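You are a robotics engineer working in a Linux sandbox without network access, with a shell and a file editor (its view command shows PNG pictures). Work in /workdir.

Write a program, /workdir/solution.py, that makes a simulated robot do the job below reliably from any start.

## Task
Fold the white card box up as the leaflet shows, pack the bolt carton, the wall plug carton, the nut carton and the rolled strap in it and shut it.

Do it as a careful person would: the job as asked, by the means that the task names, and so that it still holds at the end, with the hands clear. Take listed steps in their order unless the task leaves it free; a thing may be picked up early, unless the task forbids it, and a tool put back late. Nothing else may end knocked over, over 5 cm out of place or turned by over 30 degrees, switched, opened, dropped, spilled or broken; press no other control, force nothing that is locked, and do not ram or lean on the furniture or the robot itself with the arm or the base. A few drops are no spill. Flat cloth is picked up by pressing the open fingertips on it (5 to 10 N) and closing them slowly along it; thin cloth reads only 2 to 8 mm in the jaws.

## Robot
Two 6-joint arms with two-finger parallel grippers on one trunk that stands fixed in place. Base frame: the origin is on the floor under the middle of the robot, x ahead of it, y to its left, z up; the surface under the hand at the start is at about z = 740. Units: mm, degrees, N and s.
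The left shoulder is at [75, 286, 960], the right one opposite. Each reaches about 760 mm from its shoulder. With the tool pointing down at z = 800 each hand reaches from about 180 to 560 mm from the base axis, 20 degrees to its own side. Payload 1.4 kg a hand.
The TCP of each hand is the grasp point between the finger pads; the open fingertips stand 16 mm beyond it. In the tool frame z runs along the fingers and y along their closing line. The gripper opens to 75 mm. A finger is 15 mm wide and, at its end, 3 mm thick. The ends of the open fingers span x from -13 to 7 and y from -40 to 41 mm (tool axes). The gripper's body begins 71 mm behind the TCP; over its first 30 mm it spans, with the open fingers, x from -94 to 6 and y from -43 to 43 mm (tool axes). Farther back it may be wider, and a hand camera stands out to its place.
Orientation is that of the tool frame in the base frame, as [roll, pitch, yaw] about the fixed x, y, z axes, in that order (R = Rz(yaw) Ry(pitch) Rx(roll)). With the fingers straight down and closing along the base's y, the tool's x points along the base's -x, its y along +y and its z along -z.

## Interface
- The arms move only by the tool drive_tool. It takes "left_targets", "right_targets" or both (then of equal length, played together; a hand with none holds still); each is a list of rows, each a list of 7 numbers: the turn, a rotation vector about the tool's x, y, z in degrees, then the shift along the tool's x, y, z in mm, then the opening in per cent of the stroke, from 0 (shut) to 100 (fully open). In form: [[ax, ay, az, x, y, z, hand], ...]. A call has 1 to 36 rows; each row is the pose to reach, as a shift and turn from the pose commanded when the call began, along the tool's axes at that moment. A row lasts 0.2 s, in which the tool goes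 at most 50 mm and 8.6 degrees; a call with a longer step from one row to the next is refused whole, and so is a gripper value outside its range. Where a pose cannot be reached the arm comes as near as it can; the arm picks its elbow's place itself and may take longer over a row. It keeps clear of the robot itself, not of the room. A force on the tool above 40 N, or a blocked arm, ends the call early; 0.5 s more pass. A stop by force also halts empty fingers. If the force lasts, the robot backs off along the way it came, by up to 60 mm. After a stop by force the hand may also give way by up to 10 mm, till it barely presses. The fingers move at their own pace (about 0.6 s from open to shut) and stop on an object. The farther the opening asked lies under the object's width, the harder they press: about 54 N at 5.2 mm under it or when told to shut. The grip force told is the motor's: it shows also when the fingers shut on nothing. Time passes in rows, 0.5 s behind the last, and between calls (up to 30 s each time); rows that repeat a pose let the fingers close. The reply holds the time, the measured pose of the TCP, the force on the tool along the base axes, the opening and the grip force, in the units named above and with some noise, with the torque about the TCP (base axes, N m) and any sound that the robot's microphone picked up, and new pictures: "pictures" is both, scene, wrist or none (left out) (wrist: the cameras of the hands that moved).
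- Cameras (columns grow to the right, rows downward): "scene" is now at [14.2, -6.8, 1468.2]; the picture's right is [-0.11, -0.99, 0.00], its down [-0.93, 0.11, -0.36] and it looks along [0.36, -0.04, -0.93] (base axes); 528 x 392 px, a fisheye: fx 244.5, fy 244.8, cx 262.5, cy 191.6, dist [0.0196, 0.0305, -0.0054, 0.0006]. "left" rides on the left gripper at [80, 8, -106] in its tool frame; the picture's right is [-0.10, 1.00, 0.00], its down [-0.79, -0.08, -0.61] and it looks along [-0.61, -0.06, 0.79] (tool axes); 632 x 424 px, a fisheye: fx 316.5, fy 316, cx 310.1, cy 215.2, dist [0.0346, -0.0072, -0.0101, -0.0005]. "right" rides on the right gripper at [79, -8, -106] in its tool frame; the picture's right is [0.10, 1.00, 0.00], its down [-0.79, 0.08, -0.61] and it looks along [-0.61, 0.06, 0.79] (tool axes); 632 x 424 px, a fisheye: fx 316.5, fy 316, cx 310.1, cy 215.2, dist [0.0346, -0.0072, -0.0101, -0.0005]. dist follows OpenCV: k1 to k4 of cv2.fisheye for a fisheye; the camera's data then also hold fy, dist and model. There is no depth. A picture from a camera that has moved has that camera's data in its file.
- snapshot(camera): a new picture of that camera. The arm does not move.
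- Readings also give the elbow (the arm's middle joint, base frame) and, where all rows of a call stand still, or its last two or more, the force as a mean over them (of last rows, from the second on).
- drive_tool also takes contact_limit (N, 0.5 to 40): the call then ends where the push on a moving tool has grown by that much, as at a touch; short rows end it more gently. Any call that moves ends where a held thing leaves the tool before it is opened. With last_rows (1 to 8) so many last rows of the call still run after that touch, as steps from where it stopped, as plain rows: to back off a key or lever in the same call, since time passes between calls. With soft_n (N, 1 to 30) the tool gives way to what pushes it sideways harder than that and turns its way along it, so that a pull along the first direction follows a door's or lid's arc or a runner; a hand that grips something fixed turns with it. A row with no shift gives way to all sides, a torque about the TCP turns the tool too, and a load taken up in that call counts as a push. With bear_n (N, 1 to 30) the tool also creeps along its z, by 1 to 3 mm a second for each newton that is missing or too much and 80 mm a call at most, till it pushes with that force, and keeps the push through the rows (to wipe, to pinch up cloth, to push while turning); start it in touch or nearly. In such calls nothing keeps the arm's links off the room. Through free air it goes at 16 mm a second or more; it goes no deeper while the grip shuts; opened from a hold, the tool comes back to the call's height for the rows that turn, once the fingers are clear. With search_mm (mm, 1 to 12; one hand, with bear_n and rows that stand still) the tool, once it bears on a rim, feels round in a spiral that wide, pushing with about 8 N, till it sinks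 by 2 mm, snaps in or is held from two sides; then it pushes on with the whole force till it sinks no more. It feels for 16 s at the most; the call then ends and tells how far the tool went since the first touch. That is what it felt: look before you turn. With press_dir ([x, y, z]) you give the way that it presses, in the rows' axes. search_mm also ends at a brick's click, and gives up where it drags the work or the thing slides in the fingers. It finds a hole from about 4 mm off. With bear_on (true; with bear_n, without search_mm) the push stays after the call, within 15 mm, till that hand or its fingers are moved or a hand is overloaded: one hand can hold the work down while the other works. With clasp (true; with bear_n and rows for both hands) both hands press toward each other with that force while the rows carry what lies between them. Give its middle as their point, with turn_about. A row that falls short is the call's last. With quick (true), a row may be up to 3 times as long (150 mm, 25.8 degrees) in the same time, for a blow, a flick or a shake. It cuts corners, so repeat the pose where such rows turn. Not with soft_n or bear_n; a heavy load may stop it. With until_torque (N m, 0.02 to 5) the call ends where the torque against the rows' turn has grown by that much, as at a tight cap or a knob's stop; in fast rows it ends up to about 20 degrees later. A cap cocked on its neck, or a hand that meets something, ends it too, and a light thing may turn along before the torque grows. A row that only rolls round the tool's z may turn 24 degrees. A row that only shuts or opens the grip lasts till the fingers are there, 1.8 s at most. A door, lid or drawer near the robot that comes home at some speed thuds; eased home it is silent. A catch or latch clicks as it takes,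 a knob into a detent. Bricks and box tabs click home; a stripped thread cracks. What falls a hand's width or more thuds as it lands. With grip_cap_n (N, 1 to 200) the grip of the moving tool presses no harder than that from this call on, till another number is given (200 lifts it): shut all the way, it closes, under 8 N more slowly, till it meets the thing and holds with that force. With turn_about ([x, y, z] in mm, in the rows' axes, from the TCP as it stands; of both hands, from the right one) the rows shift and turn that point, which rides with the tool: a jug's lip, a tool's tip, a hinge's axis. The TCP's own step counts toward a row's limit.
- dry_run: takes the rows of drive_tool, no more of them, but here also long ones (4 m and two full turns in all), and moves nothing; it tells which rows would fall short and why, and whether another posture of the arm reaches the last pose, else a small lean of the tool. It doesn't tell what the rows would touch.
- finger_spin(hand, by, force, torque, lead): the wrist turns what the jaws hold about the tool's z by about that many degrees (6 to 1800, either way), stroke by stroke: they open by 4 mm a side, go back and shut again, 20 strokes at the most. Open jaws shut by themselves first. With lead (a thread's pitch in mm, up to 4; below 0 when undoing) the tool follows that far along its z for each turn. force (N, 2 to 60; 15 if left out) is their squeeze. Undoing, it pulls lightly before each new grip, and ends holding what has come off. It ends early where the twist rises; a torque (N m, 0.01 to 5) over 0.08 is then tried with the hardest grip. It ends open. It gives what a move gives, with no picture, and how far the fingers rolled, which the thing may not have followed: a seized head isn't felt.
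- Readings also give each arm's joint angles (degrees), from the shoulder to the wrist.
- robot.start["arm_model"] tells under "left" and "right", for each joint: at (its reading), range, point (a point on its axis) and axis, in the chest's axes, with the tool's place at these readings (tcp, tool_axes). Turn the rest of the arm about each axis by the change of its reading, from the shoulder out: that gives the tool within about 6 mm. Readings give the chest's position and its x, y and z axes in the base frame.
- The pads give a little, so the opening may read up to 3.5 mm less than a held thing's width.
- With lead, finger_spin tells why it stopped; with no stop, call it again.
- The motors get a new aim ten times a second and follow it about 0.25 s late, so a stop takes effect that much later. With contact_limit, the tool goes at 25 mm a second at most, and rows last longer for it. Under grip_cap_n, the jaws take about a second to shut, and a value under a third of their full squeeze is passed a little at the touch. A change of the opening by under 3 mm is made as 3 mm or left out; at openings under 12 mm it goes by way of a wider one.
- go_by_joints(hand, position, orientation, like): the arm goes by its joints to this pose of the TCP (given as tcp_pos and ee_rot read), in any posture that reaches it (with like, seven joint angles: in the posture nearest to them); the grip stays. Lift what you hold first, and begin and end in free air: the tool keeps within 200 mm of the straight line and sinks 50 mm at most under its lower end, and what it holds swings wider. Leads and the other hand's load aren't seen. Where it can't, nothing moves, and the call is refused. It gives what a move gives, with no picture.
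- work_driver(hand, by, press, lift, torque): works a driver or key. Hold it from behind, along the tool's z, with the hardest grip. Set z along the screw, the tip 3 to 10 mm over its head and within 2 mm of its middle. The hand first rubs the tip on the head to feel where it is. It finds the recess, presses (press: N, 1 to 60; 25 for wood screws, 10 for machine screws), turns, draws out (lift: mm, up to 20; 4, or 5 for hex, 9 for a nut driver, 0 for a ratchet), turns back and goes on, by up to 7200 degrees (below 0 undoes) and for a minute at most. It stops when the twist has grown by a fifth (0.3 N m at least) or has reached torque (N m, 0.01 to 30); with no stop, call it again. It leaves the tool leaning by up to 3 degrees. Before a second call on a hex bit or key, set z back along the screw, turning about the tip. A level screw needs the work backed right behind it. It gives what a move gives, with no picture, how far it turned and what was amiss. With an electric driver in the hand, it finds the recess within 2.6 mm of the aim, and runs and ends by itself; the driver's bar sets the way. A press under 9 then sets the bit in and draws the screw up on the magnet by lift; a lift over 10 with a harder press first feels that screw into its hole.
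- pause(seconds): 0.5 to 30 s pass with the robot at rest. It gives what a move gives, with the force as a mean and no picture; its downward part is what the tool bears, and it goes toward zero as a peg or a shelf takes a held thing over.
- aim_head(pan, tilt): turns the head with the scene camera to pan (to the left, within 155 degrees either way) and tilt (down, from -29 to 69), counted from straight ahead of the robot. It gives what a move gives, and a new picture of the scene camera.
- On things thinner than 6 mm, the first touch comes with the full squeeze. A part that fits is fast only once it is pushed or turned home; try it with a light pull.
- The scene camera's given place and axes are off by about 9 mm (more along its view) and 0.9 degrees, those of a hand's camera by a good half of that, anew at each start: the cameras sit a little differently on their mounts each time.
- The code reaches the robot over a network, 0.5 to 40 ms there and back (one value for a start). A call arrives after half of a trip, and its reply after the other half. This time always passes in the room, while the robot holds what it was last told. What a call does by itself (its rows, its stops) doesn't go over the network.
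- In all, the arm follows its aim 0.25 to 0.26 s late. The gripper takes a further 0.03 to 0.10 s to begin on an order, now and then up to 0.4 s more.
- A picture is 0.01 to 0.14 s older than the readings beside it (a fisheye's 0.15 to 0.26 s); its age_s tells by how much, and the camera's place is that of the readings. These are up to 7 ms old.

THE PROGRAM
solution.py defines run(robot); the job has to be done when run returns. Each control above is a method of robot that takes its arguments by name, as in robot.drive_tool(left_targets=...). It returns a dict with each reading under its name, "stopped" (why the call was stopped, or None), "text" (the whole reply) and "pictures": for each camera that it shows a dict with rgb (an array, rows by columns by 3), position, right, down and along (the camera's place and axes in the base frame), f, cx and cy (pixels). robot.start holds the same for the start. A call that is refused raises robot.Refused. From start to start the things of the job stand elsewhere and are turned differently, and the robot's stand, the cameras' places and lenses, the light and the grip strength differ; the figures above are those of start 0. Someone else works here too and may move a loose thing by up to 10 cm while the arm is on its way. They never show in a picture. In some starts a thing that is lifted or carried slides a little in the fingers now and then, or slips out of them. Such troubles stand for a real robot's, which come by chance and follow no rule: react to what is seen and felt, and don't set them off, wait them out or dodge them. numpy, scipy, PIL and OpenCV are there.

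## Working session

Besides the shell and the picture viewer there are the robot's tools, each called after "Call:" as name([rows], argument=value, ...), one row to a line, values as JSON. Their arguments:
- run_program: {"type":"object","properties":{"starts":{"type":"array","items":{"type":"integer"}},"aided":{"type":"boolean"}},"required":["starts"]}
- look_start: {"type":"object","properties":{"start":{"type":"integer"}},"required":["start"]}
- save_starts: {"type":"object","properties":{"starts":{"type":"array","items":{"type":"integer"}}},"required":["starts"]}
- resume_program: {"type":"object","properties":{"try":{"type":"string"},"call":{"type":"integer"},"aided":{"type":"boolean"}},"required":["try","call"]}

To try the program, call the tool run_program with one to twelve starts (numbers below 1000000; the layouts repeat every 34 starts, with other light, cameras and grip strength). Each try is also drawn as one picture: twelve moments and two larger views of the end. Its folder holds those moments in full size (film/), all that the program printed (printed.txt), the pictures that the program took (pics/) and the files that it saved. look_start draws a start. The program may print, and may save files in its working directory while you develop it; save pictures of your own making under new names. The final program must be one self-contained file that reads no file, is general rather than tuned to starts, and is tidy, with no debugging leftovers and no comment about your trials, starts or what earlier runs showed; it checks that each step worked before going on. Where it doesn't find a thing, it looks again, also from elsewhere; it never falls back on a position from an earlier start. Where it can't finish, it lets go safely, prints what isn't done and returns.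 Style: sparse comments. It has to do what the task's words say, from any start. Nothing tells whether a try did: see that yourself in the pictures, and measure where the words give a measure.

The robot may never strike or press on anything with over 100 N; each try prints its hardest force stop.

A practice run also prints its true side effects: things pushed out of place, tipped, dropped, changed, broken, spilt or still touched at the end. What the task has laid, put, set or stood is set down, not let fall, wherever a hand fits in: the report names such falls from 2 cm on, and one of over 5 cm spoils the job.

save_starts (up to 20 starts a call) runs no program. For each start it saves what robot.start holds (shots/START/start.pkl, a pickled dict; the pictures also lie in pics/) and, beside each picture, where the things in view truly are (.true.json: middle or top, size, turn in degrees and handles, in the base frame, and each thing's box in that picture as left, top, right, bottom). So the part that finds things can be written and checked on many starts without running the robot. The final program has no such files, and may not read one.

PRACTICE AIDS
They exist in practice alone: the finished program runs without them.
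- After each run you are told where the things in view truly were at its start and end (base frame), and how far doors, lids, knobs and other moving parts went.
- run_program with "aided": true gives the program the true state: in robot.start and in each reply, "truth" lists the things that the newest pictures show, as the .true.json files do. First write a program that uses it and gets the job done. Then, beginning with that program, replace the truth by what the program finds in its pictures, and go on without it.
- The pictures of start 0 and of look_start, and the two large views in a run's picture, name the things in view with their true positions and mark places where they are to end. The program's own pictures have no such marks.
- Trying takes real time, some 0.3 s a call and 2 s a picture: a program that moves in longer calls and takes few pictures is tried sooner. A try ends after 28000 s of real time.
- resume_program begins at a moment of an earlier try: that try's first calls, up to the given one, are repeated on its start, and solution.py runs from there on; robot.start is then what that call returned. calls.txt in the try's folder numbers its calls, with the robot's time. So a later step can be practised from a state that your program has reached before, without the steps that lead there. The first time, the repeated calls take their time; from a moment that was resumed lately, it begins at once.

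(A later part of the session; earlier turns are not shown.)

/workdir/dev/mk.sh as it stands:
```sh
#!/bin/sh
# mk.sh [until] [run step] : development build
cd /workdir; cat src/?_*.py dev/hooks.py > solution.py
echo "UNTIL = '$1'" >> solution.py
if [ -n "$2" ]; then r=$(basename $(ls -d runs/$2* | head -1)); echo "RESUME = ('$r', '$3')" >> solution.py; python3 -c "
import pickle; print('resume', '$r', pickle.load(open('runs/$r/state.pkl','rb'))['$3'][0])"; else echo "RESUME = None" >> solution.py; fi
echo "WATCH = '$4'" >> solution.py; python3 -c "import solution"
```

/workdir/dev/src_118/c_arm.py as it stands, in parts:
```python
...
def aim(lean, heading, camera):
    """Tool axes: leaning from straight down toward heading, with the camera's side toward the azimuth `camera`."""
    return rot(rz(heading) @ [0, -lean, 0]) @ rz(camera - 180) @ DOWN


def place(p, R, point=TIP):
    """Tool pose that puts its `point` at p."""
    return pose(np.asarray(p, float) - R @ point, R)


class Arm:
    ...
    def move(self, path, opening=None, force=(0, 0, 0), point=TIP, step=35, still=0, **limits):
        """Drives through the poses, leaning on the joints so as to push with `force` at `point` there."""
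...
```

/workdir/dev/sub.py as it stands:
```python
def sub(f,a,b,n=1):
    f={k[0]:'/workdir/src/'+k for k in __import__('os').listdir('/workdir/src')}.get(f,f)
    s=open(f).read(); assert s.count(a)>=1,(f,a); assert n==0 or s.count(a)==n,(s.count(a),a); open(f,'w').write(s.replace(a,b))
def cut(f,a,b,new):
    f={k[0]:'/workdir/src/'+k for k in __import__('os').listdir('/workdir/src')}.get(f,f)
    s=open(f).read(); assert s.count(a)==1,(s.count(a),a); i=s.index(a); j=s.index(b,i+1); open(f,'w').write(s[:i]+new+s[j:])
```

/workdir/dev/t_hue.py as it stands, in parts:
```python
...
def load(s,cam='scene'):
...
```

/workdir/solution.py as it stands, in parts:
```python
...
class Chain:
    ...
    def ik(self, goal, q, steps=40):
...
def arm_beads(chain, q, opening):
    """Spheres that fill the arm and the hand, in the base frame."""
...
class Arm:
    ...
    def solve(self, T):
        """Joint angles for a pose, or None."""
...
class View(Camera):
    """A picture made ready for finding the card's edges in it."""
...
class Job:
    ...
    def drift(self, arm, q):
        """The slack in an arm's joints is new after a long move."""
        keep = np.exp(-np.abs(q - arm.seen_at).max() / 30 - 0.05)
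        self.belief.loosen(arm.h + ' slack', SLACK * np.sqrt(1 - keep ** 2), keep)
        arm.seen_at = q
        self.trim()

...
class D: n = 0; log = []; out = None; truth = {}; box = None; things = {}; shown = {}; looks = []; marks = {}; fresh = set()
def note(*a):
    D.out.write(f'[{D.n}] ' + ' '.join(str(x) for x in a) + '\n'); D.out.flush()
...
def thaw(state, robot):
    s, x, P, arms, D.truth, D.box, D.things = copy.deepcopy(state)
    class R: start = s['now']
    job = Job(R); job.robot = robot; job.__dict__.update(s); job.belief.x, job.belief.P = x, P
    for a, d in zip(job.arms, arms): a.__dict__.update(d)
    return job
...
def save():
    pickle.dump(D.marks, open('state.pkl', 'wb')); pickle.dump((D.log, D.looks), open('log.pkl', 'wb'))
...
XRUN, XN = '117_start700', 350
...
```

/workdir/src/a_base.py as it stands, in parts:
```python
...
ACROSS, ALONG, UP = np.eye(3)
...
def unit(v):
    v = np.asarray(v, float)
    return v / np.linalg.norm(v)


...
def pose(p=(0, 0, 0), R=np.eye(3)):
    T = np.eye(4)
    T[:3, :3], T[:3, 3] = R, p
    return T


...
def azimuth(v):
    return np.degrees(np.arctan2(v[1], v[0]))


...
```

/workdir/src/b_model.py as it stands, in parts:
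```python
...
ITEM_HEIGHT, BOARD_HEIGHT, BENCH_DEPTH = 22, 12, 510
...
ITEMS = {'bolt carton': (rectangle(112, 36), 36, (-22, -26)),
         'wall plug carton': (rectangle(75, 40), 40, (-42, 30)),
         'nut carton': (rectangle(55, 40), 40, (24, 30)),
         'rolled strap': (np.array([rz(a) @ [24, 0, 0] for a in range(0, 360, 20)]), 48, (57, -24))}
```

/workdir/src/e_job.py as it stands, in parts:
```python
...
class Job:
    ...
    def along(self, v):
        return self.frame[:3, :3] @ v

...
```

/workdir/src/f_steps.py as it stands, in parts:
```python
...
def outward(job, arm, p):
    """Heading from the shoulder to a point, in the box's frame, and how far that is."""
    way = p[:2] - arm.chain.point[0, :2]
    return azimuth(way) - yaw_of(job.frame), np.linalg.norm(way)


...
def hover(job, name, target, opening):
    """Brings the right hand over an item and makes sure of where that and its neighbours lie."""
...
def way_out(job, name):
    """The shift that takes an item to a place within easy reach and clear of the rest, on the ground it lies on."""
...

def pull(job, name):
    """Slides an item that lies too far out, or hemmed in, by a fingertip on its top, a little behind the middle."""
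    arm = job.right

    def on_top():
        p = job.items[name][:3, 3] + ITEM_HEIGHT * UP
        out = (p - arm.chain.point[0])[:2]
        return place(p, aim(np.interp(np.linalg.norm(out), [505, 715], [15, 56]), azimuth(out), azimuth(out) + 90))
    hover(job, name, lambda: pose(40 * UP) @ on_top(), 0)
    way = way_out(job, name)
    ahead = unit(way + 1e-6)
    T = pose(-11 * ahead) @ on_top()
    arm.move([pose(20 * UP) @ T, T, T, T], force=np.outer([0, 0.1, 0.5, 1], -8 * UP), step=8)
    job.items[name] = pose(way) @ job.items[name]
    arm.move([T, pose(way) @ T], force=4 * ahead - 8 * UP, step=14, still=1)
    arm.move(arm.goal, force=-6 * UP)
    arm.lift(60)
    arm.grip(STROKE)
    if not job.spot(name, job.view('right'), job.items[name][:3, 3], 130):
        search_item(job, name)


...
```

```bash
cd /workdir; cat > /tmp/e.py <<'E'
exec(open('/workdir/dev/sub.py').read())
cut('f', "def pull(job, name):", "    arm.move([pose(20 * UP) @ T, T, T, T]", '''def pull(job, name):
    """Slides an item that lies too far out, or hemmed in, by a fingertip on its top, a little behind the middle.
    At the limit of reach the finger lies too flat to get a hold on the top, and hooks the far edge instead."""
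    arm = job.right

    def lean():
        return np.interp(np.linalg.norm((job.items[name][:3, 3] - arm.chain.point[0])[:2]), [500, 654, 709], [15, 38, 56])

    def on_top():
        p = job.items[name][:3, 3] + ITEM_HEIGHT * UP
        heading = azimuth((p - arm.chain.point[0])[:2])
        return place(p, aim(lean(), heading, heading + 90))
    hover(job, name, lambda: pose(40 * UP) @ on_top(), 0)
    way = way_out(job, name)
    ahead = unit(way + 1e-6)
    T = pose(-(11 if lean() < 41 else ITEMS[name][1] / 2 + 9) * ahead) @ on_top()
''')
E
python3 /tmp/e.py; sed -n '/^def outward/,/^def /p' src/f_steps.py; grep -n "outward(" src/*.py; grep -n "def azimuth" -A3 src/a_base.py; python3 - <<'E'
import pickle,numpy as np,glob,json
L=pickle.load(open('/workdir/dev/layouts.pkl','rb'))
print(type(L), list(L.items())[0] if isinstance(L,dict) else L[0])
E
```

```text
def outward(job, arm, p):
    """Heading from the shoulder to a point, in the box's frame, and how far that is."""
    way = p[:2] - arm.chain.point[0, :2]
    return azimuth(way) - yaw_of(job.frame), np.linalg.norm(way)


def hold(job, arm, p, R, force, opening=0, against=(0, 0, 0)):
src/f_steps.py:64:def outward(job, arm, p):
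src/f_steps.py:102:        heading, far = outward(job, left, job.frame[:3, 3])
src/f_steps.py:125:    heading, _ = outward(job, job.left, job.frame[:3, 3])
83:def azimuth(v):
84-    return np.degrees(np.arctan2(v[1], v[0]))
85-
86-
<class 'dict'> (0, {'white card box': {'name': 'white card box', 'centre': [452.0, 74.0, 741.0], 'size': [203.0, 153.0, 3.0], 'yaw': -4.0, 'tilt': 0, 'foot_top_z': [740.0, 743.0], 'box': [260, 139, 389, 264]}, 'bolt carton': {'name': 'bolt carton', 'centre': [624.0, -226.0, 763.0], 'size': [112.0, 36.0, 22.0], 'yaw': -79.0, 'tilt': 0, 'foot_top_z': [752.0, 774.0]}, 'white card box inside': {'name': 'white card box inside', 'top': [453.0, 76.0, 743.0], 'size': [176.0, 116.0], 'yaw': -4.0}, 'wall plug carton': {'name': 'wall plug carton', 'centre': [557.0, -260.0, 763.0], 'size': [75.0, 40.0, 22.0], 'yaw': -79.0, 'tilt': 0, 'foot_top_z': [752.0, 774.0], 'box': [119, 267, 159, 301]}, 'nut carton': {'name': 'nut carton', 'centre': [476.0, -225.0, 763.0], 'size': [55.0, 40.0, 22.0], 'yaw': -79.0, 'tilt': 0, 'foot_top_z': [752.0, 774.0], 'box': [116, 233, 160, 269]}, 'rolled strap': {'name': 'rolled strap', 'centre': [431.0, -311.0, 763.0], 'size': [47.0, 49.0, 22.0], 'yaw': -79.0, 'tilt': 0, 'foot_top_z': [752.0, 774.0], 'box': [70, 218, 102, 250]}, 'white card box left side': {'name': 'white card box left side', 'centre': [325.0, 84.0, 741.0], 'moves': 'turns', 'axis': [0.07, 1.0, 0.0], 'pivot': [351.0, 82.0, 741.0], 'now': 0.0, 'shut_open': [90.0, 0.0], 'box': [256, 98, 391, 148]}, 'white card box left front ear': {'name': 'white card box left front ear', 'centre': [318.0, -19.0, 741.0], 'handles': [[326.0, -42.0, 741.0]], 'moves': 'turns', 'axis': [-1.0, 0.07, 0.0], 'pivot': [319.0, 11.0, 741.0], 'now': -0.0, 'shut_open': [90.0, 0.0], 'box': [209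, 107, 264, 149]}, 'white card box left back ear': {'name': 'white card box left back ear', 'centre': [332.0, 186.0, 741.0], 'handles': [[344.0, 208.0, 741.0]], 'moves': 'turns', 'axis': [1.0, -0.07, 0.0], 'pivot': [329.0, 157.0, 741.0], 'now': 0.0, 'shut_open': [90.0, 0.0], 'box': [383, 99, 437, 141]}, 'wax tin': {'name': 'wax tin', 'centre': [420.0, -415.0, 761.0], 'size': [56.0, 56.0, 42.0], 'yaw': -90.0, 'tilt': 0, 'foot_top_z': [740.0, 782.0], 'box': [27, 213, 64, 254]}, 'white card box inner wall': {'name': 'white card box inner wall', 'centre': [441.0, -88.0, 741.0], 'handles': [[440.0, -106.0, 741.0]], 'moves': 'turns', 'axis': [-1.0, 0.07, 0.0], 'pivot': [443.0, -62.0, 741.0], 'now': -0.0, 'shut_open': [90.0, 0.0], 'box': [177, 152, 243, 264]}, 'fittings board': {'name': 'fittings board', 'centre': [522.0, -247.0, 746.0], 'size': [190.0, 280.0, 12.0], 'yaw': -79.0, 'tilt': 0, 'foot_top_z': [740.0, 752.0], 'box': [59, 180, 185, 306]}, 'white card box wall top': {'name': 'white card box wall top', 'centre': [443.0, -58.0, 741.0], 'moves': 'turns', 'axis': [-1.0, 0.07, 0.0], 'pivot': [443.0, -55.0, 741.0], 'now': -0.0, 'shut_open': [90.0, 0.0], 'box': [213, 152, 247, 264]}, 'white card box front wall': {'name': 'white card box front wall', 'centre': [445.0, -29.0, 741.0], 'moves': 'turns', 'axis': [-1.0, 0.07, 0.0], 'pivot': [447.0, -2.0, 741.0], 'now': -0.0, 'shut_open': [90.0, 0.0], 'box': [217, 146, 280, 266]}, 'wax pad': {'name': 'wax pad', 'centre': [380.0, -488.0, 750.0], 'size': [42.0, 42.0, 20.0], 'yaw': -90.0, 'tilt': 0, 'foot_top_z': [740.0, 760.0], 'box': [9, 203, 27, 224]}, 'white card box back wall': {'name': 'white card box back wall', 'centre': [460.0, 178.0, 741.0], 'moves': 'turns', 'axis': [1.0, -0.07, 0.0], 'pivot': [458.0, 151.0, 741.0], 'now':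 -0.0, 'shut_open': [90.0, 0.0], 'box': [375, 139, 430, 258]}, 'edge': 310.0})
```

```bash
cd /workdir; cat > /tmp/e.py <<'E'
exec(open('/workdir/dev/sub.py').read())
cut('f', "    def lean():\n        return np.interp(np.linalg.norm((job.items", "    arm.move([pose(20 * UP) @ T, T, T, T]", '''    def on_top():
        p = job.items[name][:3, 3] + ITEM_HEIGHT * UP
        heading, far = outward(job, arm, p)
        return place(p, job.along(aim(np.interp(far, [500, 654, 709], [15, 38, 56]), heading, heading + 90)))
    hover(job, name, lambda: pose(40 * UP) @ on_top(), 0)
    way, T = way_out(job, name), on_top()
    ahead, flat = unit(way + 1e-6), np.degrees(np.arccos(-T[2, 2])) > 41
    T = pose(-(ITEMS[name][1] / 2 + 9 if flat else 11) * ahead) @ T
''')
E
python3 /tmp/e.py; sed -n '/^def pull/,/^def ferry/p' src/f_steps.py; python3 - <<'E'
import pickle,numpy as np
L=pickle.load(open('/workdir/dev/layouts.pkl','rb'))
for k,l in sorted(L.items()):
    d={n[:4]:int(np.hypot(l[n]['centre'][0]-75,l[n]['centre'][1]+286)) for n in ('bolt carton','wall plug carton','nut carton','rolled strap') if n in l}
    if max(d.values())>590: print(k,d)
E
```

```text
def pull(job, name):
    """Slides an item that lies too far out, or hemmed in, by a fingertip on its top, a little behind the middle.
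    At the limit of reach the finger lies too flat to get a hold on the top, and hooks the far edge instead."""
    arm = job.right

    def on_top():
        p = job.items[name][:3, 3] + ITEM_HEIGHT * UP
        heading, far = outward(job, arm, p)
        return place(p, job.along(aim(np.interp(far, [500, 654, 709], [15, 38, 56]), heading, heading + 90)))
    hover(job, name, lambda: pose(40 * UP) @ on_top(), 0)
    way, T = way_out(job, name), on_top()
    ahead, flat = unit(way + 1e-6), np.degrees(np.arccos(-T[2, 2])) > 41
    T = pose(-(ITEMS[name][1] / 2 + 9 if flat else 11) * ahead) @ T
    arm.move([pose(20 * UP) @ T, T, T, T], force=np.outer([0, 0.1, 0.5, 1], -8 * UP), step=8)
    job.items[name] = pose(way) @ job.items[name]
    arm.move([T, pose(way) @ T], force=4 * ahead - 8 * UP, step=14, still=1)
    arm.move(arm.goal, force=-6 * UP)
    arm.lift(60)
    arm.grip(STROKE)
    if not job.spot(name, job.view('right'), job.items[name][:3, 3], 130):
        search_item(job, name)


def ferry(job, name, grasp, T):
3 {'bolt': 413, 'wall': 488, 'nut ': 555, 'roll': 623}
8 {'bolt': 465, 'wall': 538, 'nut ': 610, 'roll': 673}
12 {'bolt': 636, 'wall': 560, 'nut ': 499, 'roll': 426}
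13 {'bolt': 631, 'wall': 556, 'nut ': 492, 'roll': 421}
16 {'bolt': 621, 'wall': 555, 'nut ': 473, 'roll': 436}
20 {'bolt': 451, 'wall': 526, 'nut ': 579, 'roll': 659}
21 {'bolt': 388, 'wall': 464, 'nut ': 522, 'roll': 599}
22 {'bolt': 407, 'wall': 473, 'nut ': 500, 'roll': 592}
23 {'bolt': 403, 'wall': 477, 'nut ': 549, 'roll': 612}
27 {'bolt': 635, 'wall': 563, 'nut ': 489, 'roll': 435}
```

```bash
cd /workdir; cat > /tmp/e.py <<'E'
exec(open('/workdir/dev/sub.py').read())
cut('f', "    def on_top():", "    arm.move([pose(20 * UP) @ T, T, T, T]", '''    def on_top():
        p = job.items[name][:3, 3] + ITEM_HEIGHT * UP
        heading, far = outward(job, arm, p)
        behind = 11 if far < 668 else ITEMS[name][1] / 2 + 9
        lean = np.interp(far + behind, [511, 665, 680, 720, 735], [15, 38, 41.5, 56, 64])
        return place(p, job.along(aim(lean, heading, heading + 90))), behind
    hover(job, name, lambda: pose(40 * UP) @ on_top()[0], 0)
    way, (middle, behind) = way_out(job, name), on_top()
    ahead = unit(way + 1e-6)
    T = pose(-behind * ahead) @ middle
''')
E
python3 /tmp/e.py; sh dev/mk.sh; python3 - <<'E'
import pickle,numpy as np
from solution import *
L, K = pickle.load(open('/workdir/runs/117_start700/log.pkl', 'rb'))
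job = thaw(K[-1]['after'], None); arm=job.right
for d in (511,560,600,630,665,672,679,701,710,720,728,735,742):
    lean=np.interp(d, [511, 665, 680, 720, 735], [15, 38, 41.5, 56, 64])
    T=place([75+d*np.cos(.28),-286+d*np.sin(.28),774],aim(lean,16,106))
    qs=[arm.solve(pose(h*UP)@T) for h in (0,20,60)]; q=arm.solve(pose([-200,-50,0])@T)
    print(d,round(lean),'/'.join('%.0f'%q[2] if q is not None else '-' for q in qs), None if q is None else q.round(), None if qs[0] is None else round((arm_beads(arm.chain,qs[0],0)@[0,0,1,-1])[:40].min()))
E
cat > dev/exp25.py <<'E'

def run(robot):
    D.out = open('notes.txt', 'w'); D.log = []; D.looks = []
    L, K = pickle.load(open(f'/workdir/runs/{XRUN}/log.pkl', 'rb'))
    job = thaw([k for k in K if k['n'] < XN][-1]['after'], robot); D.n = XN
    l = next(l for l in L if l['n'] == XN)
    job.now.update(next(l for l in L if l['n'] == XN - 1)['now']); job.carried = None
    arm = job.right
    arm.cmd, arm.opening, arm.push = l['cmd']['right'], 0, np.zeros(3)
    job.drift(arm, arm.joints)
    arm.aimed = arm.chain.ik(l['want']['right'], arm.joints)[0]
    name = 'rolled strap'; job.items = {name: pose([696, -104, 752.5])}; job.unpacked = [name]
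    pull(job, name); print(D.things[name])
    save()
E
sed -i 's/11 if far < 668/11 if far < 600/; s/np.interp(far + behind, \[511/np.interp(far + behind + 30, [511/' solution.py; cat dev/exp25.py >> solution.py; echo "XRUN, XN = '117_start700', 350" >> solution.py
```

```text
511 15 73/72/67 [ 10.  16. 137.  12.  89.  85.] 874
560 22 65/64/60 [ 11.  21. 133.   3.  88.  85.] 874
600 28 57/56/52 [ 11.  26. 129.  -4.  88.  86.] 874
630 33 49/48/44 [ 11.  30. 126.  -9.  88.  86.] 874
665 38 36/34/28 [ 12.  34. 122. -15.  87.  87.] 874
672 40 34/33/27 [ 12.  35. 122. -17.  87.  87.] 874
679 41 33/32/25 [ 12.  36. 122. -20.  87.  87.] 874
701 49 36/36/34 [ 12.  41. 122. -32.  87.  87.] 874
710 52 35/36/35 [ 12.  43. 122. -38.  87.  88.] 874
720 56 33/35/35 [ 12.  46. 122. -44.  87.  88.] 874
728 60 34/36/38 [ 12.  49. 122. -51.  86.  88.] 873
735 64 33/36/39 [ 12.  52. 121. -57.  86.  88.] 858
742 64 18/25/30 [ 12.  53. 119. -56.  86.  88.] 858
```

Call:
resume_program(try="117_start700", call=350, aided=true)

```text
start 700: the program ran to its end; ended at 785 s after 8 calls; force stops 0; side effects: none; picture: runs/130_start700/film.png
truly, at the start (base frame, mm): white card box middle [447.0, 210.0, 741.0], turned -4.0 degrees; bolt carton middle [502.0, -140.0, 763.0], turned 87.0 degrees; white card box inside top [447.0, 212.0, 743.0], turned -4.0 degrees; wall plug carton middle [576.0, -125.0, 763.0], turned 87.0 degrees; nut carton middle [645.0, -179.0, 763.0], turned 87.0 degrees; rolled strap middle [710.0, -108.0, 763.0], turned 87.0 degrees; wax tin middle [420.0, -315.0, 761.0], turned -90.0 degrees; white card box left front ear middle [312.0, 117.0, 741.0], turned to -0.0 degrees (shut 90.0, open 0.0); white card box left side middle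 [319.0, 219.0, 741.0], turned to -0.0 degrees (shut 90.0, open 0.0); white card box front wall middle [440.0, 107.0, 741.0], turned to -0.0 degrees (shut 90.0, open 0.0); white card box wall top middle [438.0, 78.0, 741.0], turned to -0.0 degrees (shut 90.0, open 0.0); white card box inner wall middle [436.0, 48.0, 741.0], turned to -0.0 degrees (shut 90.0, open 0.0); wax pad middle [380.0, -388.0, 750.0], turned -90.0 degrees; white card box left back ear middle [326.0, 321.0, 741.0], turned to 0.0 degrees (shut 90.0, open 0.0); fittings board middle [607.0, -147.0, 746.0], turned 87.0 degrees; white card box back wall middle [454.0, 313.0, 741.0], turned to -0.0 degrees (shut 90.0, open 0.0)
truly, at the end (base frame, mm): white card box middle [374.0, 86.0, 741.0], turned 37.0 degrees; bolt carton middle [373.0, 51.0, 754.0], turned 38.0 degrees; white card box inside top [373.0, 88.0, 743.0], turned 37.0 degrees; wall plug carton middle [324.0, 86.0, 754.0], turned 35.0 degrees; nut carton middle [377.0, 124.0, 754.0], turned 35.0 degrees; rolled strap middle [508.0, -183.0, 763.0], turned 88.0 degrees; fittings board middle [606.0, -147.0, 746.0], turned 87.0 degrees; wax tin middle [420.0, -315.0, 761.0], turned -90.0 degrees; white card box wall top middle [418.0, 28.0, 795.0], turned to 86.6 degrees (shut 90.0, open 0.0); white card box inner wall middle [416.0, 31.0, 769.0], turned to 92.7 degrees (shut 90.0, open 0.0); duster middle [620.0, -396.0, 762.0], its own corners [[696.0, -474.0, 741.0], [727.0, -362.0, 743.0], [573.0, -338.0, 741.0], [548.0, -529.0, 741.0]], 28% lying open; wax pad middle [380.0, -388.0, 750.0], turned -90.0 degrees; white card box right lid wing middle [363.0, 265.0, 840.0], turned to 85.5 degrees (shut 90.0, open 0.0); white card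 box lid flap middle [256.0, 243.0, 905.0], turned to 57.8 degrees (shut 90.0, open 0.0); white card box left side middle [292.0, 25.0, 768.0], turned to 89.1 degrees (shut 90.0, open 0.0); wax tin lid middle [420.0, -460.0, 746.0], turned -90.0 degrees
truly, parts that move: white card box left front ear turns from 90 (shut) to 0 (open) degrees: -0 at the start, -0 to -0 on the way, -0 at the end; white card box left side turns from 90 (shut) to 0 (open) degrees: -0 at the start, -0 to 89.1 on the way, 89.1 at the end; white card box front wall turns from 90 (shut) to 0 (open) degrees: -0 at the start, -0 to -0 on the way, -0 at the end; white card box wall top turns from 90 (shut) to 0 (open) degrees: -0 at the start, -0 to 86.6 on the way, 86.6 at the end; white card box inner wall turns from 90 (shut) to 0 (open) degrees: -0 at the start, -0 to 92.7 on the way, 92.7 at the end; white card box left back ear turns from 90 (shut) to 0 (open) degrees: 0 at the start, 0 to 0 on the way, 0 at the end; white card box back wall turns from 90 (shut) to 0 (open) degrees: -0 at the start, -0 to -0 on the way, -0 at the end; white card box right lid wing turns from 90 (shut) to 0 (open) degrees: 85.5 at the start, 85.5 to 85.5 on the way, 85.5 at the end
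{'name': 'rolled strap', 'centre': [508.0, -183.0, 763.0], 'size': [47.0, 49.0, 22.0], 'yaw': 88.0, 'tilt': 0, 'foot_top_z': [752.0, 774.0]}
```

```bash
cd /workdir; cat > dev/watch.py <<'E'

_off, _slip = off_place, View.slip
def off_place(job, name):
    d = _off(job, name); note('OFF', name, round(d, 1)); return d
def dev_slip(view, name, body, T):
    d = _slip(view, name, body, T); note('SLIP', name, d); return d
View.slip = dev_slip
E
sh dev/mk.sh; cat dev/watch.py >> solution.py; python3 -c "import solution"; cp -r src dev/src_131
```

```text
(no output)
```

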